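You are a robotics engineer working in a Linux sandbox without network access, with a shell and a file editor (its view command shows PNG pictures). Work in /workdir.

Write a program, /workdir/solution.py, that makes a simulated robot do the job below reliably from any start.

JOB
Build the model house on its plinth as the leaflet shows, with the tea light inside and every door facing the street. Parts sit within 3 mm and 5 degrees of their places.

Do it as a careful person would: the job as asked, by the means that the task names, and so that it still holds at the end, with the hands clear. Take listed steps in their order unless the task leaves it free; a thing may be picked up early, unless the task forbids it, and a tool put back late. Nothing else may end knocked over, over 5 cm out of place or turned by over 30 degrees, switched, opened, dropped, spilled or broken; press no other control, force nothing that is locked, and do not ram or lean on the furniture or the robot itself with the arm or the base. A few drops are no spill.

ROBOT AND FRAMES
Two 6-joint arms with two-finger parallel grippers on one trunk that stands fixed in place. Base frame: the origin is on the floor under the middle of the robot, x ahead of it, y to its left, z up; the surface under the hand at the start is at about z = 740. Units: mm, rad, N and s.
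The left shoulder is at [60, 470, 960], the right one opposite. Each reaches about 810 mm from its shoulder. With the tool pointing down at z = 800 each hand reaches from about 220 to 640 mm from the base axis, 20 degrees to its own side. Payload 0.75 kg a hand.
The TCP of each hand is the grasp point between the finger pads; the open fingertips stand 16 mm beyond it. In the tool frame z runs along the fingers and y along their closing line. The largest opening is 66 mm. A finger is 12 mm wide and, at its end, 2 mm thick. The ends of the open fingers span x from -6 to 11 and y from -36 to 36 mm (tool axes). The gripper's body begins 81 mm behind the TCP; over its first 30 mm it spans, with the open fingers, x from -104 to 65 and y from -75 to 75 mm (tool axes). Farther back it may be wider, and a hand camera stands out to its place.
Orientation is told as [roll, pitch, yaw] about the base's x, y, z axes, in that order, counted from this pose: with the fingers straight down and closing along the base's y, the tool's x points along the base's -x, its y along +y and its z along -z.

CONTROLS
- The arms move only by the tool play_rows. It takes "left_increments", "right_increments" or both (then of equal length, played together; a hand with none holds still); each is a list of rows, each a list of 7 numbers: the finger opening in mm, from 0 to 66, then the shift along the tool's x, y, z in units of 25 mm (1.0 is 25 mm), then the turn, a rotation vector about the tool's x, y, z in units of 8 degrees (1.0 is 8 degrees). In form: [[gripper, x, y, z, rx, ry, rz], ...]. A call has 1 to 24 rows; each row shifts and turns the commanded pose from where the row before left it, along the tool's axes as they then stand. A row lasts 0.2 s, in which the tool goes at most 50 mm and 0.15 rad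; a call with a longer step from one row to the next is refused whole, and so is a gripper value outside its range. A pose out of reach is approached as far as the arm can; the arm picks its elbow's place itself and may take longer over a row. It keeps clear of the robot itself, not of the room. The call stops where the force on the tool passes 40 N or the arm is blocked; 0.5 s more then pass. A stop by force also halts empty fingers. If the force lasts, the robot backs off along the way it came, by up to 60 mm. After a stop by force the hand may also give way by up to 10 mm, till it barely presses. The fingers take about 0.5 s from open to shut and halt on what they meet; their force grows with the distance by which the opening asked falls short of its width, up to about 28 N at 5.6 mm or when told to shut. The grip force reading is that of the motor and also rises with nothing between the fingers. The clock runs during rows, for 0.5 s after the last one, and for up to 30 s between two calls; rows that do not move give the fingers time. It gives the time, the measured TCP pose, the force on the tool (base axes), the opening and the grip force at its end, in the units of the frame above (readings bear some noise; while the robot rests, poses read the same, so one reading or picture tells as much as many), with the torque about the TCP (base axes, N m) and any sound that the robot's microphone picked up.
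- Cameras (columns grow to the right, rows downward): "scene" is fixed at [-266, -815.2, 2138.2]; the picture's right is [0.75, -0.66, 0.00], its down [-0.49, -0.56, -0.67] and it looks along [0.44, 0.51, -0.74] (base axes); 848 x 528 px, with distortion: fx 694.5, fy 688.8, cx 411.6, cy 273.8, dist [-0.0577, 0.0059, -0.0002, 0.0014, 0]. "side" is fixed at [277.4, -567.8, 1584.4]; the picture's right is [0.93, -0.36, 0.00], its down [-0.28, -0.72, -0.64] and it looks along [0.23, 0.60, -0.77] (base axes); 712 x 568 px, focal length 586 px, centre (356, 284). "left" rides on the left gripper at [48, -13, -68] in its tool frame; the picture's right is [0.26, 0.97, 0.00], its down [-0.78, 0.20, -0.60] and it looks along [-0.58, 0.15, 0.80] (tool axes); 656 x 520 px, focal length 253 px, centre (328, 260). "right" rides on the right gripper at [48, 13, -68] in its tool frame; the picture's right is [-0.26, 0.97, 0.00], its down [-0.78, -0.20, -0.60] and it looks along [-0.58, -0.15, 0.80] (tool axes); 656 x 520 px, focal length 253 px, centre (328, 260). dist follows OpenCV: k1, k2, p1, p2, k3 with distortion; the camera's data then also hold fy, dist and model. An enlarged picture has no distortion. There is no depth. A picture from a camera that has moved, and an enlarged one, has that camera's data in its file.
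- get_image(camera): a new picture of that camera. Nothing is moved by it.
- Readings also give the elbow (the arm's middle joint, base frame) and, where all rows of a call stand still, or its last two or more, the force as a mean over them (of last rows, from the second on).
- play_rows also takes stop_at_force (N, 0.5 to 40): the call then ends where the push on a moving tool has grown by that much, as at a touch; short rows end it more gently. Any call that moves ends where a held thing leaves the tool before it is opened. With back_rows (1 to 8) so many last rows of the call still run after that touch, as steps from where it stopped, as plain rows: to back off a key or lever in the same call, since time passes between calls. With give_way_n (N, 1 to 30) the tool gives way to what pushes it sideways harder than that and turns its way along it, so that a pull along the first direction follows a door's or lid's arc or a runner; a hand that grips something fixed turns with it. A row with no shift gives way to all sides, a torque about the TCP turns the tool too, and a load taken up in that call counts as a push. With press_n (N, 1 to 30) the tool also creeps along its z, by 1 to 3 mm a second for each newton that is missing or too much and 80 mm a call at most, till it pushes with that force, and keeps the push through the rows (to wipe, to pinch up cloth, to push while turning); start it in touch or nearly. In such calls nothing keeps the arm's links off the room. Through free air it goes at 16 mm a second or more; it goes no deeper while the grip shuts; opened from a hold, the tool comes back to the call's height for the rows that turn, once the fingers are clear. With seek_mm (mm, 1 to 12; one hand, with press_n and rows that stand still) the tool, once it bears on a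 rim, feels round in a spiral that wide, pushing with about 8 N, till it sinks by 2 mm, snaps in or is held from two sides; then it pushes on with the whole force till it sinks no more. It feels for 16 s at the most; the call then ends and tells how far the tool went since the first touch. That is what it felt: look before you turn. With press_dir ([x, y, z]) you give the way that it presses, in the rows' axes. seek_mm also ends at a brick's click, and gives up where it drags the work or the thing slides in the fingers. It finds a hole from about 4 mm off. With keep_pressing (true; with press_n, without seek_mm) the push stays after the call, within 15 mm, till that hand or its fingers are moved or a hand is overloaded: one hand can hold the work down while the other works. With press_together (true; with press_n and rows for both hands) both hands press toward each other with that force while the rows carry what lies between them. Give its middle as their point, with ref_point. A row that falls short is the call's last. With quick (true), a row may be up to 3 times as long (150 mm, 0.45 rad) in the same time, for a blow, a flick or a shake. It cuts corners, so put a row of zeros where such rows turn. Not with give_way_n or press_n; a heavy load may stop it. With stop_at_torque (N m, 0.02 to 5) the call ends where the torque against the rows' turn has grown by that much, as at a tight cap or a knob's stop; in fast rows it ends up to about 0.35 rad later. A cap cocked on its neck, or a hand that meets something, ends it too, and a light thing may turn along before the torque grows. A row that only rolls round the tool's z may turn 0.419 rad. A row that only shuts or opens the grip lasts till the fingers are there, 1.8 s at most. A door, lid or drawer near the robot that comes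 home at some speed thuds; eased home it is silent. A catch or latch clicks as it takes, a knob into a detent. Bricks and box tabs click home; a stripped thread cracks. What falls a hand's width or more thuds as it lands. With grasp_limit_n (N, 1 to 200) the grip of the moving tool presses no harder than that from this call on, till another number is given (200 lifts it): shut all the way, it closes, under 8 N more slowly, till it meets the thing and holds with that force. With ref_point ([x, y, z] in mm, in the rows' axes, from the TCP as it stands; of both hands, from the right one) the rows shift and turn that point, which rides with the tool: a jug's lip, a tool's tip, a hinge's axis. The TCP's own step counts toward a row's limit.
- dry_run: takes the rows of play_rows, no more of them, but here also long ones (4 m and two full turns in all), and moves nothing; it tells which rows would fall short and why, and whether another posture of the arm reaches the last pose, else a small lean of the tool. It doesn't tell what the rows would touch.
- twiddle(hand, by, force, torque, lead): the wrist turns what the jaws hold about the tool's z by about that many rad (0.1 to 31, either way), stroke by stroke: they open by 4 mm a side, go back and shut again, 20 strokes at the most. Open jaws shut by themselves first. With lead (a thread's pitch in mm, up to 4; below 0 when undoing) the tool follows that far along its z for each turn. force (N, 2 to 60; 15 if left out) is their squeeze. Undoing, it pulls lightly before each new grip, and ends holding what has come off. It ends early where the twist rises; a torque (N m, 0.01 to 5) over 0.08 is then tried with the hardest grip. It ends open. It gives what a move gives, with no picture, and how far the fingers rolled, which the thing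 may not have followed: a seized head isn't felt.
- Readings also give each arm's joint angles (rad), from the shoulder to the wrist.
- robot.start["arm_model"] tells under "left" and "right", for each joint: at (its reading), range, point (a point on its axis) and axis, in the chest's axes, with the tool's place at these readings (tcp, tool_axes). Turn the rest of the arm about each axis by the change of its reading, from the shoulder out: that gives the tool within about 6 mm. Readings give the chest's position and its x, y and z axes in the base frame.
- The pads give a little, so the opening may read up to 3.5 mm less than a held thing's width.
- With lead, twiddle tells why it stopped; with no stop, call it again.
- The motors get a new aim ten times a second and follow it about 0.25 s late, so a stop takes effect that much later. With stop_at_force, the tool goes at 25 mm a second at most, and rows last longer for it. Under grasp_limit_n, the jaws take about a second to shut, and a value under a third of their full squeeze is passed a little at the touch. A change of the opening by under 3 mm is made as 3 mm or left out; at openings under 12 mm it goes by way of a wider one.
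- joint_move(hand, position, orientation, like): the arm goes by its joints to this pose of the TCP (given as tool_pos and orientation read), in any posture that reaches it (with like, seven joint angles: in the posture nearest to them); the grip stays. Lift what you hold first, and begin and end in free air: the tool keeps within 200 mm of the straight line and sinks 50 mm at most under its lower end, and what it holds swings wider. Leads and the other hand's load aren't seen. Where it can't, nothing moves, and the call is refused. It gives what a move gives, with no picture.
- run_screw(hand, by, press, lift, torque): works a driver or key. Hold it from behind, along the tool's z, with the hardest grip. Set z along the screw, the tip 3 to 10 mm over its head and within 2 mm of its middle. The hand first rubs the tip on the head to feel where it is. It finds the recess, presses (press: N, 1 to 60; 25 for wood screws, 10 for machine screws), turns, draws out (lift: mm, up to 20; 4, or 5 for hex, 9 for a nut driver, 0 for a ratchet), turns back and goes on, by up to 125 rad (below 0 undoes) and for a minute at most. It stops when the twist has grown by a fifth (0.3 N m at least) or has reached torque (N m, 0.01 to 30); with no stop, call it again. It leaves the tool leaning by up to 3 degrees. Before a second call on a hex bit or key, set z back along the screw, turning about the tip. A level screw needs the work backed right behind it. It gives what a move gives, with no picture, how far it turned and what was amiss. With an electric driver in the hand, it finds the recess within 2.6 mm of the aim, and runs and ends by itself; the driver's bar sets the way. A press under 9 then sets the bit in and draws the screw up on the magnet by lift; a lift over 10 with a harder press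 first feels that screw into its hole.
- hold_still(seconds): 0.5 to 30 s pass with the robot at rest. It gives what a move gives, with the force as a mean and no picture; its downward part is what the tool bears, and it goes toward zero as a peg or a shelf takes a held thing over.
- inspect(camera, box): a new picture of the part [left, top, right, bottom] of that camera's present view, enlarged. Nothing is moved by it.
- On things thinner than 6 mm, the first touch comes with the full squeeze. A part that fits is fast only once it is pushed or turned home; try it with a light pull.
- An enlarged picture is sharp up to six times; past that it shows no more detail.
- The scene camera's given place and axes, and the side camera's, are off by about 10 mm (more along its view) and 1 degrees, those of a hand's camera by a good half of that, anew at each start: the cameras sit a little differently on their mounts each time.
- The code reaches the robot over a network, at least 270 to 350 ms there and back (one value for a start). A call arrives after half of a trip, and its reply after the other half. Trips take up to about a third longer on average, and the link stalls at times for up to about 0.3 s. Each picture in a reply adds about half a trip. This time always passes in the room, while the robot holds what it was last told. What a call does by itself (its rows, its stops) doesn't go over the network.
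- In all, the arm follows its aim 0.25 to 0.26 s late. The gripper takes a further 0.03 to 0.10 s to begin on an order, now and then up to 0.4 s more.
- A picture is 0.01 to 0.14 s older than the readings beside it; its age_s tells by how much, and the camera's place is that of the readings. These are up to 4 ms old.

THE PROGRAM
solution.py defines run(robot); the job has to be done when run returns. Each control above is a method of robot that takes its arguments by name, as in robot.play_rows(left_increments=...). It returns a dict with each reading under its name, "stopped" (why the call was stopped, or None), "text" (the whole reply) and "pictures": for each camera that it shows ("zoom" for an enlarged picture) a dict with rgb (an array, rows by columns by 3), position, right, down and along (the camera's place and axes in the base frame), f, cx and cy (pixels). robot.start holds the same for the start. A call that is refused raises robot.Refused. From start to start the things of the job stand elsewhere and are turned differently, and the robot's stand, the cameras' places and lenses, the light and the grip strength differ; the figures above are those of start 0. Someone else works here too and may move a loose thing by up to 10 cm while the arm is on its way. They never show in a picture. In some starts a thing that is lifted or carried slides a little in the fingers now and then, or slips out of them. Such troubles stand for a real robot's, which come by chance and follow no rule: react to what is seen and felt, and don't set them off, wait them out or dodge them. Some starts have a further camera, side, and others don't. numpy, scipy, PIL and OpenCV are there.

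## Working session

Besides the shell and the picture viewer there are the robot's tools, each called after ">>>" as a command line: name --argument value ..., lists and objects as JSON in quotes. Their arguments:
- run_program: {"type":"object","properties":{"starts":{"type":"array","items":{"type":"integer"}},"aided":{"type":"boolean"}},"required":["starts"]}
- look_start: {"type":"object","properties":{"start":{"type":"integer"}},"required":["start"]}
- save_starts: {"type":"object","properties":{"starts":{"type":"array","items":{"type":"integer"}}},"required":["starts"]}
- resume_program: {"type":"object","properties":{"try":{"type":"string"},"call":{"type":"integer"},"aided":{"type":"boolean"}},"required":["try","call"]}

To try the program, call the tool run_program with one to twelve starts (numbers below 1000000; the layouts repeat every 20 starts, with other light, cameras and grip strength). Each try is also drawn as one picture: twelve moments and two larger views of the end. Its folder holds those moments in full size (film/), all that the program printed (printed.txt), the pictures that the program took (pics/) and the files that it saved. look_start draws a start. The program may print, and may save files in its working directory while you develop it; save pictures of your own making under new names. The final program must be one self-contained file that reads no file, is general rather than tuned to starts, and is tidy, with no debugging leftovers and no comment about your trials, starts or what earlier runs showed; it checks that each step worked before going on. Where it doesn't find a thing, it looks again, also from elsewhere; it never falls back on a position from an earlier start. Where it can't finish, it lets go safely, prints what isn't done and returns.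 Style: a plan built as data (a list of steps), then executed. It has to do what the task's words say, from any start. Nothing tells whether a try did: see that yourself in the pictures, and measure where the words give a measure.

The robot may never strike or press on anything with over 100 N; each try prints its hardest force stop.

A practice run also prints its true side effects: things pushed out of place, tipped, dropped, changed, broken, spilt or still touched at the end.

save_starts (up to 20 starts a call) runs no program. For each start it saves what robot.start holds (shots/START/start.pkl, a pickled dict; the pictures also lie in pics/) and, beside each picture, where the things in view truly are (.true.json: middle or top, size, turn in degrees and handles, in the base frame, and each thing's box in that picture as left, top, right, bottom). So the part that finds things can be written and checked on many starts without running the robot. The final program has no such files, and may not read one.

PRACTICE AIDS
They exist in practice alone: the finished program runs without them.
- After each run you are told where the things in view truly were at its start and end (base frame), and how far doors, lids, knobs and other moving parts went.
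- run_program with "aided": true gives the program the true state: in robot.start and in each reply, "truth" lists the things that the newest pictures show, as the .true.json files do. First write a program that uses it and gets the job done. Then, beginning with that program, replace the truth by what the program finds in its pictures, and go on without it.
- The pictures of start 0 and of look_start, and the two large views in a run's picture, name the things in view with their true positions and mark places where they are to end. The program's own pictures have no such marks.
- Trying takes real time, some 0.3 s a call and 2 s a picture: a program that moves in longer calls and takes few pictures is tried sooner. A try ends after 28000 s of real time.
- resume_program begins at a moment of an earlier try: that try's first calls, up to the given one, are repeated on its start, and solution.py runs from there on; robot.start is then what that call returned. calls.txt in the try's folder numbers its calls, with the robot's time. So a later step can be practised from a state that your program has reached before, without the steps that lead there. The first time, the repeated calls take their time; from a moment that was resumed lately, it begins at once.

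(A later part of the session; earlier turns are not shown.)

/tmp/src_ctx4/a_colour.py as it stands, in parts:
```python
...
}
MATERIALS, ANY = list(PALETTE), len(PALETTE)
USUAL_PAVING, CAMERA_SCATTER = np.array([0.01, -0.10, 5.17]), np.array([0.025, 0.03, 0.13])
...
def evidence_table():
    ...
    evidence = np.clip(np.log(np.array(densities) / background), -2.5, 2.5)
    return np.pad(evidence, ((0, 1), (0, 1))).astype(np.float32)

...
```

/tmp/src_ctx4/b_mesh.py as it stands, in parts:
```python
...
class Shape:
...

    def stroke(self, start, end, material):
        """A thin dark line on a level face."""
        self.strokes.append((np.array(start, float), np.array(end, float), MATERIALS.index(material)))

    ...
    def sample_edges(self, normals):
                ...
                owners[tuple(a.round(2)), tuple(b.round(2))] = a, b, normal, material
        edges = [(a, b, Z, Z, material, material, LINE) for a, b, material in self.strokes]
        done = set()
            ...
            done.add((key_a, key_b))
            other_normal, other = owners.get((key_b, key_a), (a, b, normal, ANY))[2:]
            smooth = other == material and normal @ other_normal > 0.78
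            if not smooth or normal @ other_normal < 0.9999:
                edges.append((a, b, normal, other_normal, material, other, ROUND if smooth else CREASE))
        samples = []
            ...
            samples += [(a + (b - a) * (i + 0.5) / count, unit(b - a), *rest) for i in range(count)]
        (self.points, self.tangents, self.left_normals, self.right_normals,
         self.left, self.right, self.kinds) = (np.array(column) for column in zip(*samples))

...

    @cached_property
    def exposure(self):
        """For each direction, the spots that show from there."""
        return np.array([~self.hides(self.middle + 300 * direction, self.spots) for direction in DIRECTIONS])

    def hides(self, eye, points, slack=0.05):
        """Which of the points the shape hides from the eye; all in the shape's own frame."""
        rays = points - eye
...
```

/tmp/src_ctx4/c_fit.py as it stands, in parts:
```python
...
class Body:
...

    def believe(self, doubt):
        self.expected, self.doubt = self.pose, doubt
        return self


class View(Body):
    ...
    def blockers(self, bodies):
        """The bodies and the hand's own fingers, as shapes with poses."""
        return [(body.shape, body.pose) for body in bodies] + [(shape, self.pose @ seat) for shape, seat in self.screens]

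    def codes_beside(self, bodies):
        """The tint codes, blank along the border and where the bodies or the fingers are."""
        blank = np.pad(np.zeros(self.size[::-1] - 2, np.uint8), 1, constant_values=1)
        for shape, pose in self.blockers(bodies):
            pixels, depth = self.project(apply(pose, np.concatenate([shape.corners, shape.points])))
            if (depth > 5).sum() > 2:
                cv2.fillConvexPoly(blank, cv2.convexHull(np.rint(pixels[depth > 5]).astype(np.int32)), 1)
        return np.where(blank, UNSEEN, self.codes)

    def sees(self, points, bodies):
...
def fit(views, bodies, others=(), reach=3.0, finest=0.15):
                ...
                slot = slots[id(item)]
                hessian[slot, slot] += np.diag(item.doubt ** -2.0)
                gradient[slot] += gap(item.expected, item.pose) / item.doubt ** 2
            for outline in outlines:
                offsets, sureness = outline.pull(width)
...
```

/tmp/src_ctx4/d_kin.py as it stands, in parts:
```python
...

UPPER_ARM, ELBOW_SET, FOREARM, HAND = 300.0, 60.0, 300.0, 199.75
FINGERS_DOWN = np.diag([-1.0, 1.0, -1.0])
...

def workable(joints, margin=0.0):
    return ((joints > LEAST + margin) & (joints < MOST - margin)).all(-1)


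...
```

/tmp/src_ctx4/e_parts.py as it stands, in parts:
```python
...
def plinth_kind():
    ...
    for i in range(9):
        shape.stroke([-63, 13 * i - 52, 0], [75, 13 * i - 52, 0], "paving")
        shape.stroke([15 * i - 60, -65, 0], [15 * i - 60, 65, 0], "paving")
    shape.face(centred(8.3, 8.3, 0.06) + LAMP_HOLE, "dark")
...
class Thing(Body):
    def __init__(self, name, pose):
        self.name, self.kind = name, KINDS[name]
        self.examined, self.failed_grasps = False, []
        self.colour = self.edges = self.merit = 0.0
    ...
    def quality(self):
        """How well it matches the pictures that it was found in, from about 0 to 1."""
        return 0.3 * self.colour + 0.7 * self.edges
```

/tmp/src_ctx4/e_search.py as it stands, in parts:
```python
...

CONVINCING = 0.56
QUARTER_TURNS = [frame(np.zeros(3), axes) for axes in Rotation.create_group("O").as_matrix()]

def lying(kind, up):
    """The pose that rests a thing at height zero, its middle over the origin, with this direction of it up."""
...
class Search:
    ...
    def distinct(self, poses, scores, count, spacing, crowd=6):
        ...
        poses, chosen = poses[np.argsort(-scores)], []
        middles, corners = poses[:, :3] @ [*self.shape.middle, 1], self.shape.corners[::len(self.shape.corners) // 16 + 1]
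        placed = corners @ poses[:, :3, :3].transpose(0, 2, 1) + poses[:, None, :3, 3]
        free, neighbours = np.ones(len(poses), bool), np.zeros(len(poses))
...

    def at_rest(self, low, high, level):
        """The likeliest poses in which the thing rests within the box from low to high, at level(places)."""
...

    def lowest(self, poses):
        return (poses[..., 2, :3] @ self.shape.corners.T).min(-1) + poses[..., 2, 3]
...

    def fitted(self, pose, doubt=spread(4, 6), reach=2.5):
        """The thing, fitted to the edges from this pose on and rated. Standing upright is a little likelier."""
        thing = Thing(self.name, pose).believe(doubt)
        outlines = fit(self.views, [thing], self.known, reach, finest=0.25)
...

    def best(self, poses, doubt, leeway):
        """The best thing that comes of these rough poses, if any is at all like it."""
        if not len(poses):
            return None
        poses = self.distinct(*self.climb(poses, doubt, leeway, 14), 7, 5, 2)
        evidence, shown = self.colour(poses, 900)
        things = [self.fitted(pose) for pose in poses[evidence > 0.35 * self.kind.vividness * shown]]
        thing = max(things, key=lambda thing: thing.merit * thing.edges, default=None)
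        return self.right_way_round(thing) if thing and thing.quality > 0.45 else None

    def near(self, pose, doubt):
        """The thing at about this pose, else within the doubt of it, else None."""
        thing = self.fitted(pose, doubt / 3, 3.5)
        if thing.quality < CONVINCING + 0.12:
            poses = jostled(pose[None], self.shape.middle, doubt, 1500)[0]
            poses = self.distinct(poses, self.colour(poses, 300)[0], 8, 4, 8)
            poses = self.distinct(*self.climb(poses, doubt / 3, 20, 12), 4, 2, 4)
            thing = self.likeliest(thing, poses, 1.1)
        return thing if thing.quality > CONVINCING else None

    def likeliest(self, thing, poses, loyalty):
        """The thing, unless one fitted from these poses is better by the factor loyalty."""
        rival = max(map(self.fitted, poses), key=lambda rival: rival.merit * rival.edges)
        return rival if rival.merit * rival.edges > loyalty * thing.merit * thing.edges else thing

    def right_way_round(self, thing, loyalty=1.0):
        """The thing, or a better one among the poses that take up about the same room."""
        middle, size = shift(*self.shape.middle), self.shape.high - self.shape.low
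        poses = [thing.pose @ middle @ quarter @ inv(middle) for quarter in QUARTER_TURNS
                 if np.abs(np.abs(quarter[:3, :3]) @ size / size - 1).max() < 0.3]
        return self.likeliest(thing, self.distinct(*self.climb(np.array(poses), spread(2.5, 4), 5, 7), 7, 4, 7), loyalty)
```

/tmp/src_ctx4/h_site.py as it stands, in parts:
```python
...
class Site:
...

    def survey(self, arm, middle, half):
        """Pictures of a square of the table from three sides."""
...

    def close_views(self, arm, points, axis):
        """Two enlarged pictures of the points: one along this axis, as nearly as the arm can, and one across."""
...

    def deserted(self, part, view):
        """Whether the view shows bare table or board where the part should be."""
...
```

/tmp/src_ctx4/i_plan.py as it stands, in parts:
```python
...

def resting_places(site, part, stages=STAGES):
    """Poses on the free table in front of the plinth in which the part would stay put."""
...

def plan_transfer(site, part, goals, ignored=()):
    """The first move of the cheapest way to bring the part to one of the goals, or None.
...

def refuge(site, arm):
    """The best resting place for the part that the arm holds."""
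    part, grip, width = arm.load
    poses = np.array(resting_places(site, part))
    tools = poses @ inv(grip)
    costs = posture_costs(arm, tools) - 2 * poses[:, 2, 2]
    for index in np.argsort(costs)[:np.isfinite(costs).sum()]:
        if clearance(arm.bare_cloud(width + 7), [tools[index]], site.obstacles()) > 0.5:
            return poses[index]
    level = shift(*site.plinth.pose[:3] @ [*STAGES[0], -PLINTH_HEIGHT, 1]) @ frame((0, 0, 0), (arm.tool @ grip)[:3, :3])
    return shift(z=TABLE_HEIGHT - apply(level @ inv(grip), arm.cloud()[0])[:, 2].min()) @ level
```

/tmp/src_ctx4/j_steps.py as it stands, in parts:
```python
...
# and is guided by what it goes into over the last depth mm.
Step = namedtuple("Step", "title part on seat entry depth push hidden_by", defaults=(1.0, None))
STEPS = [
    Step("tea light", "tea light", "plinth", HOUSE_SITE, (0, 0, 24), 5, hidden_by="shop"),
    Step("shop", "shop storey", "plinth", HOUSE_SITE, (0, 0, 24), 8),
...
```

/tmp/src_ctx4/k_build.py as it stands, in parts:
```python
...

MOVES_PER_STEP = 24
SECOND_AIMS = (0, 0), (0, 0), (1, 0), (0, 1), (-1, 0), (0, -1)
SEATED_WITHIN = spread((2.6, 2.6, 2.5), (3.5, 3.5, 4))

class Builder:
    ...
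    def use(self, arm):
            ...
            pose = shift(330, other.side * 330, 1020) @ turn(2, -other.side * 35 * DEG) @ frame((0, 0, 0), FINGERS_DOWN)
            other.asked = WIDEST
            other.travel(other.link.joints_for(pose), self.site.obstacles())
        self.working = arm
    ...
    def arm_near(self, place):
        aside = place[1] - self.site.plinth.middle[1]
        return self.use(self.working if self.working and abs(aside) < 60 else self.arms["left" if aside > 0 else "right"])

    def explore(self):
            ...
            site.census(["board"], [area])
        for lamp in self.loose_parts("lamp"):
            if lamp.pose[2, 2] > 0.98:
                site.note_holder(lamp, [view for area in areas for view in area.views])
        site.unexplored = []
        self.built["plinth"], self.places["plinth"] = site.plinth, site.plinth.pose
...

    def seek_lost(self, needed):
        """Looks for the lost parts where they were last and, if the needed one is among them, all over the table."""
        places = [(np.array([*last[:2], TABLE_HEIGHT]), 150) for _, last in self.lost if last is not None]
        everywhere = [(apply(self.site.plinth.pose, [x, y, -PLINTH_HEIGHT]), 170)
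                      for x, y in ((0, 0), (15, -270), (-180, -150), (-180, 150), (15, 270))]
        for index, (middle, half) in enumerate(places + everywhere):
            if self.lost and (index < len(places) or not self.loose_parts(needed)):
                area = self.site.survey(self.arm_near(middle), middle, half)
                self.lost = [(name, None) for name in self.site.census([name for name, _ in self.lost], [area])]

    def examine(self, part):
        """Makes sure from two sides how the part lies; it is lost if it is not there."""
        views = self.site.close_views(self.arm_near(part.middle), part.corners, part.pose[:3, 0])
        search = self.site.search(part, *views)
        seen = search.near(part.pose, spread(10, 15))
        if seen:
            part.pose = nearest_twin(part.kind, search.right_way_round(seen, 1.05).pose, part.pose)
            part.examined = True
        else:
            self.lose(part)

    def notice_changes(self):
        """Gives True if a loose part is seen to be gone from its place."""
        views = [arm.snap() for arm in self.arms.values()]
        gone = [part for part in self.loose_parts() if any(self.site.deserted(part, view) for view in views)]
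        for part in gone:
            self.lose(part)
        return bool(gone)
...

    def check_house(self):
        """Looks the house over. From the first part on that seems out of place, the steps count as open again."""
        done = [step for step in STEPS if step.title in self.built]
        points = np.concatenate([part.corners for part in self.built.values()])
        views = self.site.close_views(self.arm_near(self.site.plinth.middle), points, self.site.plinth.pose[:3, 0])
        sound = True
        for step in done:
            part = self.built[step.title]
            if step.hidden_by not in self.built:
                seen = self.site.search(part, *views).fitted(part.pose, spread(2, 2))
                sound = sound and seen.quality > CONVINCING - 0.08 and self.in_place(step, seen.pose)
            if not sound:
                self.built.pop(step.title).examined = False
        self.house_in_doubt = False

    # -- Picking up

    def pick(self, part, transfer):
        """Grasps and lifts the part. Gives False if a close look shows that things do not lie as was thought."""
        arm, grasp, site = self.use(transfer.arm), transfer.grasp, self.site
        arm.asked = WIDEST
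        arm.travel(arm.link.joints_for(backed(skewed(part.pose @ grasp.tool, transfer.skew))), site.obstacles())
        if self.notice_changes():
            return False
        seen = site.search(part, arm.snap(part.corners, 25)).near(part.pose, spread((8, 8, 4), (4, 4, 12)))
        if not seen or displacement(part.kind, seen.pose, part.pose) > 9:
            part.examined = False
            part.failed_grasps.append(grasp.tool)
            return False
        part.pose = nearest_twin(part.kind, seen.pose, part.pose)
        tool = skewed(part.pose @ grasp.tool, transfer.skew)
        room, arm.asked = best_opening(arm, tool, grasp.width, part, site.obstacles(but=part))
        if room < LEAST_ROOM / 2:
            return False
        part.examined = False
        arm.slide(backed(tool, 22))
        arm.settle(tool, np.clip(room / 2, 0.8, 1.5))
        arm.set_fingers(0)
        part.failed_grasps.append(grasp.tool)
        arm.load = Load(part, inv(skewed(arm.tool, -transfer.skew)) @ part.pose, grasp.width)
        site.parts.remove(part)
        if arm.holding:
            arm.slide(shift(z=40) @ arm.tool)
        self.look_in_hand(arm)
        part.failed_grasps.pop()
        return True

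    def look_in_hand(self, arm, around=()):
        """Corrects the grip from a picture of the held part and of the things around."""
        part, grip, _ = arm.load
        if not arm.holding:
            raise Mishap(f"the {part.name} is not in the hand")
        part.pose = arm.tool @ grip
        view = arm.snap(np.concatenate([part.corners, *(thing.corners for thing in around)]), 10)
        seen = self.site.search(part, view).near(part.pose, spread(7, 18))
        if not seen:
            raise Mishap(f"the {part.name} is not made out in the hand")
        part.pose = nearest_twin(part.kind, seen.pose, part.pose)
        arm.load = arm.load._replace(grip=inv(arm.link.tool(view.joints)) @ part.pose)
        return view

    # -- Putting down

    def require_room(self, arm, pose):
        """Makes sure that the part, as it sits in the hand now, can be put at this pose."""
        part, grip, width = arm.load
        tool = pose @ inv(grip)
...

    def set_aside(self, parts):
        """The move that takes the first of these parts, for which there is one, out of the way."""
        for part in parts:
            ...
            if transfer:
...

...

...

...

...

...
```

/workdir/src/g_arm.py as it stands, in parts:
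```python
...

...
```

```bash
cd /workdir && cp -r src /tmp/src_ctx5 && python3 - <<'EOF'
import re
def sub(f,a,b,n=1):
    s=open(f).read(); assert s.count(a)>=1,(f,a); open(f,'w').write(s.replace(a,b) if n==0 else s.replace(a,b,n))
# ---- c_fit
f='src/c_fit.py'
sub(f,'''    def believe(self, doubt):
        self.expected, self.doubt = self.pose, doubt
        return self
''','''    def believe(self, doubt, about=None):
        """The doubt holds in the frame about; by default in base axes at the body's origin."""
        self.expected, self.doubt = self.pose, doubt
        if doubt is not None:
            about = shift(*self.pose[:3, 3]) if about is None else about
            axes, levers = about[:3, :3].T, np.cross(np.eye(3), (about - self.pose)[:3, 3]).T
            scaled = np.block([[axes, axes @ levers], [0 * axes, axes]]) / doubt[:, None]
            self.weight = scaled.T @ scaled
        return self
''')
sub(f,'''                hessian[slot, slot] += np.diag(item.doubt ** -2.0)
                gradient[slot] += gap(item.expected, item.pose) / item.doubt ** 2
''','''                hessian[slot, slot] += item.weight
                gradient[slot] += item.weight @ gap(item.expected, item.pose)
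''')
sub(f,'''        return [(body.shape, body.pose) for body in bodies] + [(shape, self.pose @ seat) for shape, seat in self.screens]
''','''        fingers = [(shape, self.pose @ seat) for shape, seat in self.screens]
        return [(body.shape, body.pose) for body in bodies] + fingers
''')
sub(f,'''        """The tint codes, blank along the border and where the bodies or the fingers are."""
        blank = np.pad(np.zeros(self.size[::-1] - 2, np.uint8), 1, constant_values=1)
        for shape, pose in self.blockers(bodies):
            pixels, depth = self.project(apply(pose, np.concatenate([shape.corners, shape.points])))
            if (depth > 5).sum() > 2:
                cv2.fillConvexPoly(blank, cv2.convexHull(np.rint(pixels[depth > 5]).astype(np.int32)), 1)
        return np.where(blank, UNSEEN, self.codes)
''','''        """The tint codes, blank along the border and where the bodies or the fingers account for them."""
        codes = np.pad(self.codes[1:-1, 1:-1], 1, constant_values=UNSEEN)
        for shape, pose in self.blockers(bodies):
            pixels, depth = self.project(apply(pose, np.concatenate([shape.corners, shape.points])))
            if (depth > 5).sum() > 2:
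                hull = cv2.convexHull(np.rint(pixels[depth > 5]).astype(np.int32))
                covered = cv2.fillConvexPoly(np.zeros(codes.shape, np.uint8), hull, 1) > 0
                codes[covered & ~shape.foreign[codes]] = UNSEEN
        return codes
''')
f='src/b_mesh.py'
sub(f,'''    @cached_property
    def exposure(self):''','''    @cached_property
    def foreign(self):
        """The tint codes that plainly belong to some other thing."""
        return EVIDENCE.max(0) > np.maximum(EVIDENCE[np.unique(self.materials)].max(0) + 2, 1.5)

    @cached_property
    def exposure(self):''')
sub(f,'''        edges = [(a, b, Z, Z, material, material, LINE) for a, b, material in self.strokes]''','''        edges = [(a, b, Z, Z, LINE) for a, b in self.strokes]''')
sub(f,'''(a, b, normal, ANY))[2:]''','''(a, b, normal, None))[2:]''')
sub(f,'''edges.append((a, b, normal, other_normal, material, other, ROUND if smooth else CREASE))''','''edges.append((a, b, normal, other_normal, ROUND if smooth else CREASE))''')
sub(f,'''        (self.points, self.tangents, self.left_normals, self.right_normals,
         self.left, self.right, self.kinds) = (np.array(column) for column in zip(*samples))''','''        self.points, self.tangents, self.left_normals, self.right_normals, self.kinds = map(np.array, zip(*samples))''')
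sub(f,'''    def stroke(self, start, end, material):
        """A thin dark line on a level face."""
        self.strokes.append((np.array(start, float), np.array(end, float), MATERIALS.index(material)))''','''    def stroke(self, start, end):
        """A thin dark line on a level face."""
        self.strokes.append(np.array([start, end], float))''')
sub('src/e_parts.py',', 0], "paving")\n        shape.stroke([15 * i - 60, -65, 0], [15 * i - 60, 65, 0], "paving")',', 0])\n        shape.stroke([15 * i - 60, -65, 0], [15 * i - 60, 65, 0])')
sub('src/a_colour.py','MATERIALS, ANY = list(PALETTE), len(PALETTE)','MATERIALS = list(PALETTE)')
sub('src/a_colour.py','np.pad(evidence, ((0, 1), (0, 1)))','np.pad(evidence, ((0, 0), (0, 1)))')
sub('src/e_parts.py','''        return 0.3 * self.colour + 0.7 * self.edges
''','''        return 0.3 * self.colour + 0.7 * self.edges

    @property
    def rating(self):
        """By this, poses of one thing in the same pictures are compared."""
        return self.merit * self.edges ** 3
''')
sub('src/e_parts.py','''        self.examined, self.failed_grasps = False, []''','''        self.examined, self.handled, self.failed_grasps = False, False, []''')
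# ---- e_search
f='src/e_search.py'
s=open(f).read()
i=s.index('    def at_rest('); j=s.index('    def lowest(')
s=s[:i]+'''    def shortlist(self, places, weights, stances):
        """The likeliest poses among these stances at these places."""
        poses, weights = np.tile(stances, (len(places), 1, 1)), np.repeat(weights, len(stances))
        poses[:, :3, 3] += np.repeat(places, len(stances), 0)
        kept = np.argsort(-weights * self.colour(poses, 64)[0])[:4000]
        scores = weights[kept] * self.colour(poses[kept], 300)[0]
        return self.distinct(poses[kept], scores, 20, 0.4 * self.shape.radius, 5)

    def at_rest(self, low, high, level):
        """The likeliest poses in which the thing rests between low and high, at level(places)."""
        pitch = np.clip(np.sort(self.shape.high - self.shape.low)[1] / 7, 4, 14)
        places = grid(np.arange(low[0], high[0], pitch), np.arange(low[1], high[1], pitch), [0.0])
        places[:, 2] = level(places)
        radius = self.shape.radius
        inner = np.concatenate([circle(size * radius, 15, 12) for size in (0.1, 0.25, 0.4, 0.55)])
        within = self.share_alike(places, inner, self.codes)
        places = places[within >= 0.2 * np.sort(within)[-20:][0] + 1e-6 * (within < within.max())][:4000]
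        alone = (1 - self.share_alike(places, circle(1.25 * radius, 15), [view.codes for view in self.views])) ** 2
        return self.shortlist(places, alone, [
            turn(2, yaw * DEG) @ lying(self.kind, up) for up in self.kind.ups
            for yaw in range(0, 360 // self.kind.turns if abs(up[2]) > 0.5 else 360, 20)])

    def anywhere(self, low, high):
        """The likeliest poses, of any height and tilt, in the box from low to high."""
        places = grid(*(np.arange(start, end, 7) for start, end in zip(low, high)))
        within = self.share_alike(places, 0.45 * self.shape.radius * all_around(30), self.codes)
        turns = QUARTER_TURNS + [frame(np.zeros(3), axes) for axes in Rotation.random(600, RANDOM).as_matrix()]
        return self.shortlist(places[np.argsort(-within)[:250]], np.ones(250), turns @ shift(*-self.shape.middle))

'''+s[j:]
s=s.replace("places = places[within >= 0.2 * np.sort(within)[-20:][0] + 1e-6 * (within < within.max())][:4000]","places = places[(within > 0.2 * np.sort(within)[-20:][0]) | (np.arange(len(places)) == 0)]")
s=s.replace('''def lying(kind, up):''','''def grid(*axes):
    return np.array(list(itertools.product(*axes)), float)


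def lying(kind, up):''')
s=s.replace('''    def fitted(self, pose, doubt=spread(4, 6), reach=2.5):''','''    def fitted(self, pose, doubt=spread(4, 6), reach=2.5, about=None):''')
s=s.replace("thing = Thing(self.name, pose).believe(doubt)","thing = Thing(self.name, pose).believe(doubt, about)")
i=s.index('    def best(')
s=s[:i]+'''    def best(self, poses, doubt, leeway):
        """The best thing that comes of these rough poses, if any is at all like it."""
        poses = self.distinct(*self.climb(poses, doubt, leeway, 14), 7, 5, 2)
        evidence, shown = self.colour(poses, 900)
        things = [self.fitted(pose) for pose in poses[evidence > 0.35 * self.kind.vividness * shown]]
        thing = max(things, key=lambda thing: thing.rating, default=None)
        return self.right_way_round(thing) if thing and thing.quality > 0.45 else None

    def near(self, pose, doubt):
        """The thing at about this pose, else within the doubt of it, else None."""
        thing = self.fitted(pose, doubt / 3, 3.5)
        if thing.quality < CONVINCING + 0.12 or thing.edges < CRISP:
            poses = jostled(pose[None], self.shape.middle, doubt, 1500)[0]
            poses = self.distinct(poses, self.colour(poses, 300)[0], 8, 4, 8)
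            poses = self.distinct(*self.climb(poses, doubt / 3, 20, 12), 4, 2, 4)
            thing = likeliest(thing, map(self.fitted, poses), 1.1)
        return thing if thing.quality > CONVINCING and thing.edges > CRISP - 0.1 else None

    def pinched(self, pose, pads):
        """Like near, for a thing between the pads: there it can hardly do more than slide and swivel."""
        settle = partial(self.fitted, doubt=spread((3, 1, 3), (1, 6, 1)), reach=3.5, about=pads)
        thing = settle(pose)
        if thing.edges < CRISP + 0.04:
            slips = grid(range(-12, 13, 3), range(-12, 13, 3), range(-40, 41, 5))
            poses = pads @ [shift(x, 0, z) @ turn(1, angle * DEG) for x, z, angle in slips] @ inv(pads) @ pose
            thing = likeliest(thing, map(settle, self.distinct(poses, self.colour(poses, 300)[0], 6, 5, 6)), 1.15)
        return thing if thing.edges > CRISP - 0.04 and thing.colour > 0 else self.near(pose, spread(7, 18))

    def right_way_round(self, thing, loyalty=1.0):
        """The thing, or a better one among the poses that take up about the same room."""
        middle, size = shift(*self.shape.middle), self.shape.high - self.shape.low
        poses = [thing.pose @ middle @ quarter @ inv(middle) for quarter in QUARTER_TURNS
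                 if np.abs(np.abs(quarter[:3, :3]) @ size / size - 1).max() < 0.3]
        poses = self.distinct(*self.climb(np.array(poses), spread(2.5, 4), 5, 7), 7, 4, 7)
        return likeliest(thing, map(self.fitted, poses), loyalty)


def likeliest(thing, rivals, loyalty):
    """The thing, unless one of its rivals is better by the factor loyalty."""
    rival = max(rivals, key=lambda rival: rival.rating)
    return rival if rival.rating > loyalty * thing.rating else thing
'''
s=s.replace("CONVINCING = 0.56","CONVINCING, CRISP = 0.56, 0.72")
s=s.replace('''        middles, corners = poses[:, :3] @ [*self.shape.middle, 1], self.shape.corners[::len(self.shape.corners) // 16 + 1]
''','''        middles = poses[:, :3] @ [*self.shape.middle, 1]
        corners = self.shape.corners[::len(self.shape.corners) // 16 + 1]
''')
open(f,'w').write(s)
# ---- d_kin
f='src/d_kin.py'
sub(f,'''def workable(joints, margin=0.0):
    return ((joints > LEAST + margin) & (joints < MOST - margin)).all(-1)
''','''def least_joints(joints):
    """The lower limits. Facing sideways, the upper arm may hardly lean back, as the walls are near."""
    least = np.broadcast_to(LEAST, np.shape(joints)).copy()
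    least[..., 1] = -np.arcsin(SIDE_ROOM / np.maximum(UPPER_ARM * np.abs(np.sin(joints[..., 0])), 1.07 * SIDE_ROOM))
    return least


def workable(joints, margin=0.0):
    return ((joints > least_joints(joints) + margin) & (joints < MOST - margin)).all(-1)
''')
sub(f,"UPPER_ARM, ELBOW_SET, FOREARM, HAND = 300.0, 60.0, 300.0, 199.75","UPPER_ARM, ELBOW_SET, FOREARM, HAND, SIDE_ROOM = 300.0, 60.0, 300.0, 199.75, 100.0")
f='src/g_arm.py'
sub(f,'''    return np.clip(joints, LEAST - [0, 0, 0.15, 0.1, 0.15, 0.05], MOST + [0, 0.015, 0.02, 0.1, 0.05, 0.05])''',
'''    least = least_joints(joints) - [0, 0.03, 0.15, 0.1, 0.15, 0.05]
    return np.clip(joints, least, MOST + [0, 0.015, 0.02, 0.1, 0.05, 0.05])''')
sub(f,'''            corners += [within_reach(joints - self.sag + way * play) for joints in (before, here)]''','''            corners += [within_reach(joints - self.sag + way * play) for joints in (before, here)]''')
sub(f,'''    poses = np.array([forward(joints) for joints in fine])
''','''    fine[1:] = within_reach(fine[1:])
    poses = np.array([forward(joints) for joints in fine])
''')
sub(f,'''        joints = self.link.joints_read(camera_reading(picture) @ inv(self.link.mount))
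''','''        self.joints = self.link.joints_read(camera_reading(picture) @ inv(self.link.mount))
''')
sub(f,'''        view = View(picture, self.link.camera(joints), screens=screens, paving=self.paving)
        view.joints = joints
        return view''','''        return View(picture, self.link.camera(self.joints), screens=screens, paving=self.paving)''')
sub('src/h_site.py','arm.link.learn(view.joints,','arm.link.learn(arm.joints,')
EOF
grep -n "view.joints\|v.joints" src/*.py dev/log.py
```

```text
src/k_build.py:153:        arm.load = arm.load._replace(grip=inv(arm.link.tool(view.joints)) @ part.pose)
dev/log.py:5:def pack(v): return dict(pic=dict(rgb=v.rgb,f=v.f,cx=v.centre[0]+.5,cy=v.centre[1]+.5),pose=v.pose,seats=[s for _,s in v.screens],paving=v.paving,joints=v.joints)
```

```bash
cd /workdir && python3 - <<'EOF'
def sub(f,a,b,n=1):
    s=open(f).read(); assert s.count(a)>=1,(f,a); open(f,'w').write(s.replace(a,b) if n==0 else s.replace(a,b,n))
f='src/h_site.py'
s=open(f).read()
i=s.index('    def survey('); j=s.index('    def close_views(')
s=s[:i]+'''    def survey(self, arm, middle, half, height=0):
        """Pictures from three sides of a square of the table, and of the room up to this height over it."""
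        low, high = middle - [half, half, 0], middle + [half, half, height]
        corners = grid(*zip(low, high + 60 * Z))
        target = middle + (10 + height / 2) * Z
        return Area([self.look(arm, target, sight, corners, 20) for sight in SURVEY_SIGHTS], low, high)

'''+s[j:]
i=s.index('    def deserted(')
s=s[:i]+'''    def shows(self, part, views):
        """Whether enough of the part is in sight to judge it by."""
        spots = apply(part.pose, part.shape.spots[:600])
        return sum(view.sees(spots, self.things).mean() for view in views) * part.shape.area > 1200

    def deserted(self, part, view):
        """Whether the view shows bare table or board where the part should be."""
        shape, bare = part.shape, [MATERIALS.index(name) for name in ("table", "wood")]
        spots, materials = apply(part.pose, shape.spots[:600]), shape.spot_materials[:600]
        shown = view.sees(spots, self.things) & ~np.isin(materials, [*bare, MATERIALS.index("steel")])
        columns, rows = np.rint(view.project(spots[shown])[0]).astype(int).T
        empty = cv2.erode((EVIDENCE[bare].max(0) > 0.5)[view.codes].astype(np.uint8), np.ones((5, 5))) > 0
        vacant = empty[rows, columns] & (EVIDENCE[materials[shown], view.codes[rows, columns]] < 0)
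        return vacant.sum() > 15 + 0.3 * len(vacant)

    def offer(self, name, area):
        """The best match for the named thing in the area, if it is a convincing one."""
        search = Search(name, area.views, self.things, [thing for thing in self.things if thing.name != "board"])
        if area.high[2] > area.low[2]:
            thing = search.best(search.anywhere(area.low, area.high), spread(5, 12), 20)
        else:
            rough = search.at_rest(area.low, area.high, self.level)
            thing = search.best(rough, spread(5, 10 if search.kind.pinches else (0.1, 0.1, 6)), 6)
        if thing and thing.quality > CONVINCING and thing.colour > 0.3 and not self.overlaps(thing):
            return thing
        return None

    def overlaps(self, thing):
        """Whether the thing would reach into a known part."""
        spots = apply(thing.pose, thing.shape.spots[:300])
        return any((distance_to(part.kind.solids, apply(inv(part.pose), spots)) < 0.5).mean() > 0.3
                   for part in self.parts)

    def census(self, names, areas):
        """Finds the named things in the areas, the plainest first. Gives the names of those not found."""
        missing, offers = list(names), {}
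        while missing:
            for key in itertools.product(dict.fromkeys(missing), range(len(areas))):
                if key not in offers:
                    offers[key] = self.offer(key[0], areas[key[1]])
            key = max(offers, key=lambda key: offers[key].quality if offers[key] else 0)
            found = offers[key]
            if not found:
                break
            (self.parts if found.kind.pinches else self.fixtures).append(found)
            if found.name == "lamp" and found.pose[2, 2] > 0.98:
                self.note_holder(found, areas[key[1]].views)
            missing.remove(found.name)
            offers = {key: offer for key, offer in offers.items() if key[0] in missing and not (
                offer and np.linalg.norm(offer.middle - found.middle) < offer.shape.radius + found.shape.radius)}
        return missing

    def note_holder(self, lamp, views):
        """Adds the block that the lamp stands in. Its square shows how the lamp's hidden peg is turned."""
        if lamp.pose[2, 3] < TABLE_HEIGHT - 5 or self.level(lamp.pose[None, :3, 3])[0] > TABLE_HEIGHT + 20:
            return
        self.fixtures = [thing for thing in self.fixtures if thing.name != "holder"]
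        search, foot = Search("holder", views, self.things), shift(*lamp.pose[:3, 3] - 2 * Z)
        holder = max((search.fitted(foot @ turn(2, yaw * DEG), spread(0.7, (0.3, 0.3, 8)), 1.5)
                      for yaw in range(0, 90, 10)), key=lambda thing: thing.edges)
        lamp.pose = shift(*lamp.pose[:3, 3]) @ turn(2, heading(holder.pose))
        self.fixtures.append(holder)
'''
s=s.replace('''        if lamp.pose[2, 3] < TABLE_HEIGHT - 5 or self.level(lamp.pose[None, :3, 3])[0] > TABLE_HEIGHT + 20:
            return
''','')
s=s.replace('''            if found.name == "lamp" and found.pose[2, 2] > 0.98:''','''            if found.name == "lamp" and found.pose[2, 2] > 0.98 and apart(found.pose, self.plinth.pose)[0] > 110:''')
open(f,'w').write(s)

f='src/i_plan.py'
s=open(f).read()
i=s.index('def refuge(')
s=s[:i]+'''def refuge(site, arm):
    """The best place to put down what the arm holds: at rest if that can be, else as low as the fingers allow."""
    part, grip, width = arm.load
    poses = np.array([pose @ twin for pose in resting_places(site, part) for twin in twins(part.kind)[:2]])
    poses = np.concatenate([shift(z=height) @ poses for height in (0, 4, 8)])
    tools = poses @ inv(grip)
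    costs = posture_costs(arm, tools) - 2 * poses[:, 2, 2] + 2 * np.repeat((0, 4, 8), len(poses) // 3)
    for index in np.argsort(costs)[:np.isfinite(costs).sum()]:
        if clearance(arm.bare_cloud(width + 7), [tools[index]], site.obstacles()) > 0.5:
            return poses[index]
    tool = frame(free_spots(site, part)[0][:3, 3], FINGERS_DOWN)
    return shift(z=TABLE_HEIGHT + 1 - apply(tool, arm.cloud()[0])[:, 2].min()) @ tool @ grip
'''
i=s.index('def resting_places('); j=s.index('def plan_transfer(')
s=s[:i]+'''def free_spots(site, part, stages=STAGES):
    """Up to three spots on the table in front of the plinth with room for the part; else the roomiest one."""
    spots = site.plinth.pose @ [shift(x, y, -PLINTH_HEIGHT) for x, y in stages]
    disc = np.concatenate([circle(share * part.shape.radius, 4) for share in (0.1, 0.4, 0.7, 1)])
    rooms = np.array([clearance((disc, np.zeros(len(disc))), [spot], site.obstacles(but=part), 15, False)
                      for spot in spots])
    return spots[rooms == rooms.max()][:3]


def resting_places(site, part, stages=STAGES):
    """Poses on the free spots in which the part would stay put."""
    spots, poses = free_spots(site, part, stages), []
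    for up in part.kind.ups:
        stance = lying(part.kind, up)
        size = np.ptp(apply(stance, part.shape.corners), axis=0)
        if size[2] < 3 * size[:2].min():
            poses += [spot @ turn(2, yaw * DEG) @ stance for spot in spots for yaw in range(0, 360, 20)]
    return poses


'''+s[j:]
open(f,'w').write(s)

f='src/k_build.py'
sub(f,'''            other.asked = WIDEST
            other.travel''','''            other.asked = other.asked if other.holding else WIDEST
            other.travel''')
sub(f,'''        aside = place[1] - self.site.plinth.middle[1]
        return self.use(self.working if self.working and abs(aside) < 60 else self.arms["left" if aside > 0 else "right"])
''','''        aside = place[1] - self.site.plinth.middle[1]
        return self.use(self.working if abs(aside) < 60 else self.arms["left" if aside > 0 else "right"])
''')
sub(f,'''        for lamp in self.loose_parts("lamp"):
            if lamp.pose[2, 2] > 0.98:
                site.note_holder(lamp, [view for area in areas for view in area.views])
''','')
s=open(f).read()
i=s.index('    def seek_lost('); j=s.index('    def notice_changes(')
s=s[:i]+'''    def seek_lost(self, needed):
        """Looks for the lost parts where they were last and, if the needed one is among them, all over."""
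        site = self.site
        places = [(np.array([*last[:2], TABLE_HEIGHT]), 150, 0) for _, last in self.lost if last is not None]
        house = apply(site.plinth.pose, [0, 0, -PLINTH_HEIGHT])
        top = max(part.corners[:, 2].max() for part in self.built.values()) + 40 - TABLE_HEIGHT
        if any(np.linalg.norm(middle - house) < 130 for middle, _, _ in places):
            places.append((house, 110, top))
        everywhere = [(apply(site.plinth.pose, [x, y, -PLINTH_HEIGHT]), 170, 0)
                      for x, y in ((0, 0), (15, -270), (-180, -150), (-180, 150), (15, 270))] + [(house, 110, top)]
        for index, (middle, half, height) in enumerate(places + everywhere):
            if self.lost and (index < len(places) or not self.loose_parts(needed)):
                area = site.survey(self.arm_near(middle), middle, half, height)
                self.lost = [(name, None) for name in site.census([name for name, _ in self.lost], [area])]

    def examine(self, part):
        """Makes sure from two sides how the part lies; it is lost if it is not there."""
        views = self.site.close_views(self.arm_near(part.middle), part.corners, part.pose[:3, 0])
        search = self.site.search(part, *views)
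        seen = search.near(part.pose, spread(10, 15))
        if seen:
            seen = search.right_way_round(seen, 1.6 if part.handled else 1.1)
            part.pose, part.examined = nearest_twin(part.kind, seen.pose, part.pose), True
        else:
            self.lose(part)

'''+s[j:]
i=s.index('    def check_house('); j=s.index('    # -- Picking up')
s=s[:i]+'''    def check_house(self):
        """Looks the house over. From the first part that seems out of place on, the steps count as open again.

        A part that sits in its place vouches for the one under it.
        """
        site, vouched = self.site, set()
        done = [step for step in STEPS if step.title in self.built]
        points = np.concatenate([part.corners for part in self.built.values()])
        views = site.close_views(self.arm_near(site.plinth.middle), points, site.plinth.pose[:3, 0])
        fit(views, [site.plinth], site.parts, 1.5)
        views = [view.believe(spread(0.3, 0.05)) for view in views]
        for step in reversed(done):
            part = self.built[step.title]
            if step.title not in vouched:
                if not site.shows(part, views):
                    continue
                seen = site.search(part, *views).fitted(part.pose, spread(2, 2))
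                part.examined = seen.edges > CRISP - 0.1 and seen.colour > 0 and self.in_place(step, seen.pose)
            if part.examined:
                vouched.add(step.on)
        for step in list(itertools.dropwhile(lambda step: self.built[step.title].examined, done)):
            del self.built[step.title]
        self.house_in_doubt = False

'''+s[j:]
i=s.index('        part.examined = False\n        arm.slide(backed(tool, 22))'); j=s.index('    # -- Putting down')
s=s[:i]+'''        part.examined = False
        part.failed_grasps.append(grasp.tool)
        arm.slide(backed(tool, 22))
        arm.settle(tool, np.clip(room / 2, 0.8, 1.5))
        self.grip(arm, part, grasp)
        self.lift(arm)
        self.look_in_hand(arm)
        part.failed_grasps.pop()
        return True

    def grip(self, arm, part, grasp):
        opening = arm.asked
        arm.set_fingers(0)
        arm.load = Load(part, inv(grasp.tool), grasp.width)
        if not arm.holding:
            arm.load = None
            arm.set_fingers(opening)
            raise Mishap(f"the fingers do not close on the {part.name} as they should")
        self.site.parts.remove(part)
        part.handled = True

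    def lift(self, arm):
        """Takes the held part straight up, or first out from under what overhangs it."""
        outward, cloud = -unit(arm.tool[:3, 2] * [1, 1, 0]), arm.cloud()
        ways = [[shift(*distance * outward + height * Z) @ arm.tool for height in (3, 12, 25, 40)]
                for distance in (0, 15, 30, 45)]
        above = [part for part in self.built.values() if part.corners[:, 2].min() > arm.load.thing.middle[2]]
        way = max(ways, key=lambda way: clearance(cloud, way, above, 0, False))
        if way is not ways[0]:
            arm.slide(way[0])
        arm.slide(way[-1])

    def look_in_hand(self, arm, around=()):
        """Corrects the grip from a picture of the held part and of the things around."""
        part, grip, _ = arm.load
        if not arm.holding:
            raise Mishap(f"the {part.name} is not in the hand")
        part.pose = arm.tool @ grip
        view = arm.snap(np.concatenate([part.corners, *(thing.corners for thing in around)]), 10)
        seen = self.site.search(part, view).pinched(arm.tool @ grip, arm.tool @ shift(*PAD))
        if not seen:
            raise Mishap(f"the {part.name} is not made out in the hand")
        part.pose = nearest_twin(part.kind, seen.pose, part.pose)
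        arm.load = arm.load._replace(grip=inv(arm.tool) @ part.pose)
        return view

'''+s[j:]
s=s.replace('''    def set_aside(self, parts):
        """The move that takes the first of these parts, for which there is one, out of the way."""
        for part in parts:
''','''    def uppermost(self, part):
        """The part, or the one that has to go first as it lies on top of it."""
        over = [other for other in self.loose_parts()
                if other.middle[2] > part.middle[2] and lies_over(other, part, part.pose)]
        return self.uppermost(max(over, key=lambda other: other.middle[2])) if over else part

    def set_aside(self, parts):
        """The move that takes the first of these parts, for which there is one, out of the way."""
        for part in map(self.uppermost, parts):
''')
i=s.index('    def recover(')
s=s[:i]+'''    def recover(self):
        """After a mishap: puts down what is still held, or notes where it was lost, and frees the hand."""
        arm, site = self.working, self.site
        if arm.holding:
            self.withdraw(arm, shift(z=30) @ arm.tool)
            pose = refuge(site, arm)
            self.bring(arm, shift(z=22) @ pose)
            arm.press(pose, 0.5)
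            self.let_go(arm)
            return
        if arm.load:
            part, grip, width = arm.load
            part.pose, arm.load = arm.tool @ grip, None
            self.lost.append((part.name, part.middle))
            self.house_in_doubt |= np.linalg.norm((part.middle - site.plinth.middle)[:2]) < 150
            arm.set_fingers(max(arm.opening, width) + 6)
        self.withdraw(arm, backed(arm.tool, 50))

    def withdraw(self, arm, goal):
        """Slides the tool to the goal if it is close to something and has more room there."""
        here, there = (clearance(arm.cloud(), [tool], self.site.obstacles(), 20) for tool in (arm.tool, goal))
        if there > here and workable(arm.link.joints_for(goal), -0.05):
            arm.slide(goal)

    # -- The whole job

    def attempt(self, action, *arguments):
        """Does the action, and sets things right if it goes wrong. Gives True if it went well."""
        for index, action in enumerate([partial(action, *arguments), *[self.recover] * 3]):
            try:
                action()
                return index == 0
            except Mishap as mishap:
                print(f"Mishap: {mishap}.")
        return False

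    def build(self):
        """Works through the steps in their order, checks the whole house, and mends what is amiss."""
        patience = {step.title: MOVES_PER_STEP for step in STEPS}
        for checks_left in range(FINAL_CHECKS, -1, -1):
            while self.open_steps():
                step = self.open_steps()[0]
                patience[step.title] -= 1 if self.attempt(self.advance, step) else 2
                if patience[step.title] < 0 and step.title not in self.built:
                    return
            if checks_left and self.attempt(self.check_house) and not self.open_steps():
                return


def run(robot):
    builder = Builder(robot)
    if any(builder.attempt(builder.explore) for _ in range(3)):
        builder.build()
    builder.attempt(builder.use, None)
    undone = [step.title for step in builder.open_steps()]
    print(f"Not done: {', '.join(undone)}." if undone else "The house is built.")
'''
s=s.replace("MOVES_PER_STEP = 24","MOVES_PER_STEP, FINAL_CHECKS = 26, 2")
s=s.replace("spread((2.6, 2.6, 2.5), (3.5, 3.5, 4))","spread((2.6, 2.6, 3.0), (3.5, 3.5, 4))")
open(f,'w').write(s)
sub('src/j_steps.py','entry depth push hidden_by", defaults=(1.0, None))','entry depth push", defaults=(1.0,))')
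sub('src/j_steps.py',', 5, hidden_by="shop")',', 5)')

f='dev/log.py'
sub(f,',paving=v.paving,joints=v.joints)',',paving=v.paving)')
sub(f,"dict(pack(v),i=ST['view'],","dict(pack(v),joints=arm.joints,mount=arm.link.true_mount,i=ST['view'],")
sub(f,"            flush(); rep=","            if ST['clock']>LIMIT or ST['mishaps']>14: raise RuntimeError('cutoff')\n            flush(); rep=")
sub(f,"view=0,quiet=0)","view=0,mishaps=0); LIMIT=2300")
sub(f,"note('STOP',rep.get('stopped'),rep['text'][:500].replace('\\n',' '))","note('STOP',rep.get('stopped'),{h:(rep[h+'_joint angles'],rep[h+'_contact_force']) for h in('left','right') if h+'_increments' in k},rep['text'][-300:].replace('\\n',' '))")
sub(f,"    if not k: note('PRINT',*a)\n    _print(*a,**k)","    if not k: note('PRINT',*a); ST['mishaps']+=1\n    _print(*a,**k)")
sub(f,"hook(Search,'right_way_round',lambda s,r,p,t,l=1: l>1 and r is not t and note('  TURNED',six(gap(r.pose,t.pose)),r.merit/t.merit))",
"""hook(Search,'right_way_round',lambda s,r,p,t,l=1: l>1 and r is not t and note('  TURNED',six(gap(r.pose,t.pose)),r.rating/t.rating))
hook(Search,'pinched',lambda s,r,p,pose,pads: note(f" view{ST['view']} hand",s.name,f'{r.colour:.2f}/{r.edges:.2f} slid '+six(gap(inv(pads)@nearest_twin(s.kind,r.pose,pose)@inv(pose)@pads,np.eye(4))) if r else 'NOT SEEN'))
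hook(Site,'shows',lambda s,r,p,part,v: r or note('  hidden',part.name))""")
EOF
python3 dev/build.py log.py && cd /tmp && python3 -c "
import time;t=time.time()
exec(open('/workdir/solution.py').read());print(time.time()-t)"; cd /workdir; sed -i 's/; v.joints=p\[.joints.\]; return v$/; return v/' dev/lab.py; grep -n "def unpack" -A1 dev/lab.py; (python3 dev/d3.py 008_start5 008_start10 008_start11 > /tmp/d3a.txt 2>&1 & python3 dev/d3.py 008_start12 008_start15 > /tmp/d3b.txt 2>&1; wait); cat /tmp/d3a.txt /tmp/d3b.txt
```

```text
0.7601132392883301
22:def unpack(p):
23-    v=View(p['pic'],p['pose'],screens=[(FINGER_SCREEN,s) for s in p['seats']],paving=p['paving']); return v
5 68s missing [] holde 0.98/0.65, board 0.93/0.75, board 0.93/0.73, pink  0.95/0.81, tea l 0.96/0.77, roof 1.05/0.70, shop  0.86/0.78 BAD([ 0.68 -0.02 -0.3 ] d95 tilt 0/0), teal  0.82/0.78, hut 0.77/0.74, lamp 0.79/0.71, troug 0.65/0.71, tank 0.67/0.66, troug 0.58/0.69, floor 0.76/0.60, floor 0.76/0.59
10 62s missing [] holde 0.98/0.65, board 0.95/0.75, board 0.94/0.76, pink  0.97/0.82, shop  0.92/0.80, teal  0.86/0.81, roof 1.06/0.70, tea l 0.77/0.81, hut 0.86/0.69, lamp 0.75/0.73, troug 0.64/0.72, troug 0.60/0.72, floor 0.78/0.63, floor 0.75/0.61, tank 0.58/0.67
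11 31s missing [] holde 0.98/0.67, board 0.95/0.74, board 0.93/0.71, shop  0.92/0.84, teal  0.88/0.83, roof 1.07/0.71, pink  0.94/0.77, tea l 0.73/0.80, hut 0.76/0.76, lamp 0.77/0.73, troug 0.69/0.75, troug 0.73/0.74, floor 0.76/0.64, floor 0.80/0.62, tank 0.52/0.66
12 62s missing [] holde 0.98/0.69, board 0.93/0.74, board 0.94/0.75, roof 1.06/0.75, teal  0.93/0.79, tea l 0.85/0.82, pink  0.94/0.75, shop  0.85/0.78 BAD([ 0.2   0.36 -0.28] d95 tilt 0/0), hut 0.90/0.74, lamp 0.81/0.75, troug 0.84/0.72, floor 0.80/0.65, tank 0.65/0.70, floor 0.79/0.63, troug 0.62/0.69
15 67s missing [] holde 0.97/0.72, board 0.93/0.72, board 0.93/0.70, roof 1.04/0.77, pink  0.96/0.74, tea l 0.89/0.74, teal  0.87/0.75, hut 0.88/0.73, lamp 0.79/0.73, shop  0.71/0.76, floor 0.80/0.65, tank 0.61/0.71, floor 0.79/0.63, troug 0.56/0.67, troug 0.57/0.63
```

```bash
cd /workdir && cat > dev/d6.py <<'EOF'
from lab import *
for d in sys.argv[1:]:
    s=int(d.split('start')[1]); pl,A,F=pickle.load(open(f'runs/{d}/log.pkl','rb')); T=truth(s); W=PL@inv(pl)
    areas=[Area([unpack(p) for p in V],lo,hi) for V,lo,hi in A]
    for t in T: t.pose=inv(W)@t.pose
    for t in T:
        if 'storey' in t.name and t.tilt<3:
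            a=min(areas,key=lambda a:np.linalg.norm((a.low+a.high)/2-t.middle))
            S=Search(t.name,a.views,[x for x in T if x is not t]); m=shift(*t.shape.middle)
            R=[S.fitted(t.pose@m@q@inv(m)) for q in (np.eye(4),turn(2,np.pi),turn(0,np.pi),turn(1,np.pi))]
            print(s,t.name,' | '.join(f'{r.merit:.0f} {r.colour:.2f} {r.edges:.3f}' for r in R))
EOF
python3 dev/d6.py 008_start5 008_start12 008_start15 008_start10
```

```text
5 shop storey 29187 0.84 0.735 | 28897 0.85 0.775 | 25438 0.80 0.713 | 26976 0.84 0.776
5 teal storey 27065 0.82 0.776 | 20913 0.64 0.763 | 21637 0.69 0.706 | 18348 0.60 0.760
5 pink storey 30155 0.95 0.808 | 28943 0.92 0.808 | 28336 0.94 0.793 | 27107 0.92 0.805
12 shop storey 28470 0.81 0.760 | 28602 0.85 0.786 | 24903 0.78 0.731 | 26476 0.83 0.789
12 teal storey 32859 0.93 0.789 | 27936 0.81 0.772 | 28465 0.84 0.751 | 25779 0.79 0.773
15 shop storey 24385 0.71 0.756 | 18569 0.57 0.716 | 15309 0.49 0.673 | 16495 0.54 0.719
15 teal storey 26651 0.87 0.746 | 19893 0.64 0.614 | 22856 0.79 0.722 | 16317 0.56 0.593
15 pink storey 29576 0.96 0.738 | 26729 0.88 0.664 | 27150 0.94 0.731 | 24932 0.85 0.684
10 shop storey 32577 0.93 0.807 | 29638 0.84 0.753 | 29770 0.90 0.776 | 26859 0.82 0.759
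10 teal storey 29100 0.86 0.812 | 22459 0.66 0.790 | 23114 0.72 0.737 | 19728 0.62 0.793
10 pink storey 30894 0.97 0.824 | 23783 0.75 0.671 | 27479 0.92 0.794 | 22199 0.72 0.683
```

```bash
cd /workdir && cat > dev/d7.py <<'EOF'
from lab import *
ims=[]
for d in sys.argv[1:]:
    s=int(d.split('start')[1]); pl,A,F=pickle.load(open(f'runs/{d}/log.pkl','rb')); T=truth(s); W=PL@inv(pl)
    areas=[Area([unpack(p) for p in V],lo,hi) for V,lo,hi in A]
    for t in T: t.pose=inv(W)@t.pose
    t=[t for t in T if t.name=='shop storey'][0]
    a=min(areas,key=lambda a:np.linalg.norm((a.low+a.high)/2-t.middle))
    r=Search(t.name,a.views,[x for x in T if x is not t]).fitted(t.pose)
    for v in a.views:
        c=v.project(r.middle)[0].astype(int); im=draw(v,[Outline(v,r,[r])],3); im=np.pad(im,((200,200),(200,200),(0,0)))
        ims.append(im[c[1]*3:c[1]*3+400,c[0]*3:c[0]*3+400])
cv2.imwrite('/tmp/m.png',np.vstack([np.hstack(ims[i:i+3]) for i in range(0,len(ims),3)])[...,::-1])
EOF
python3 dev/d7.py 008_start5 008_start12
```

```text
(no output)
```

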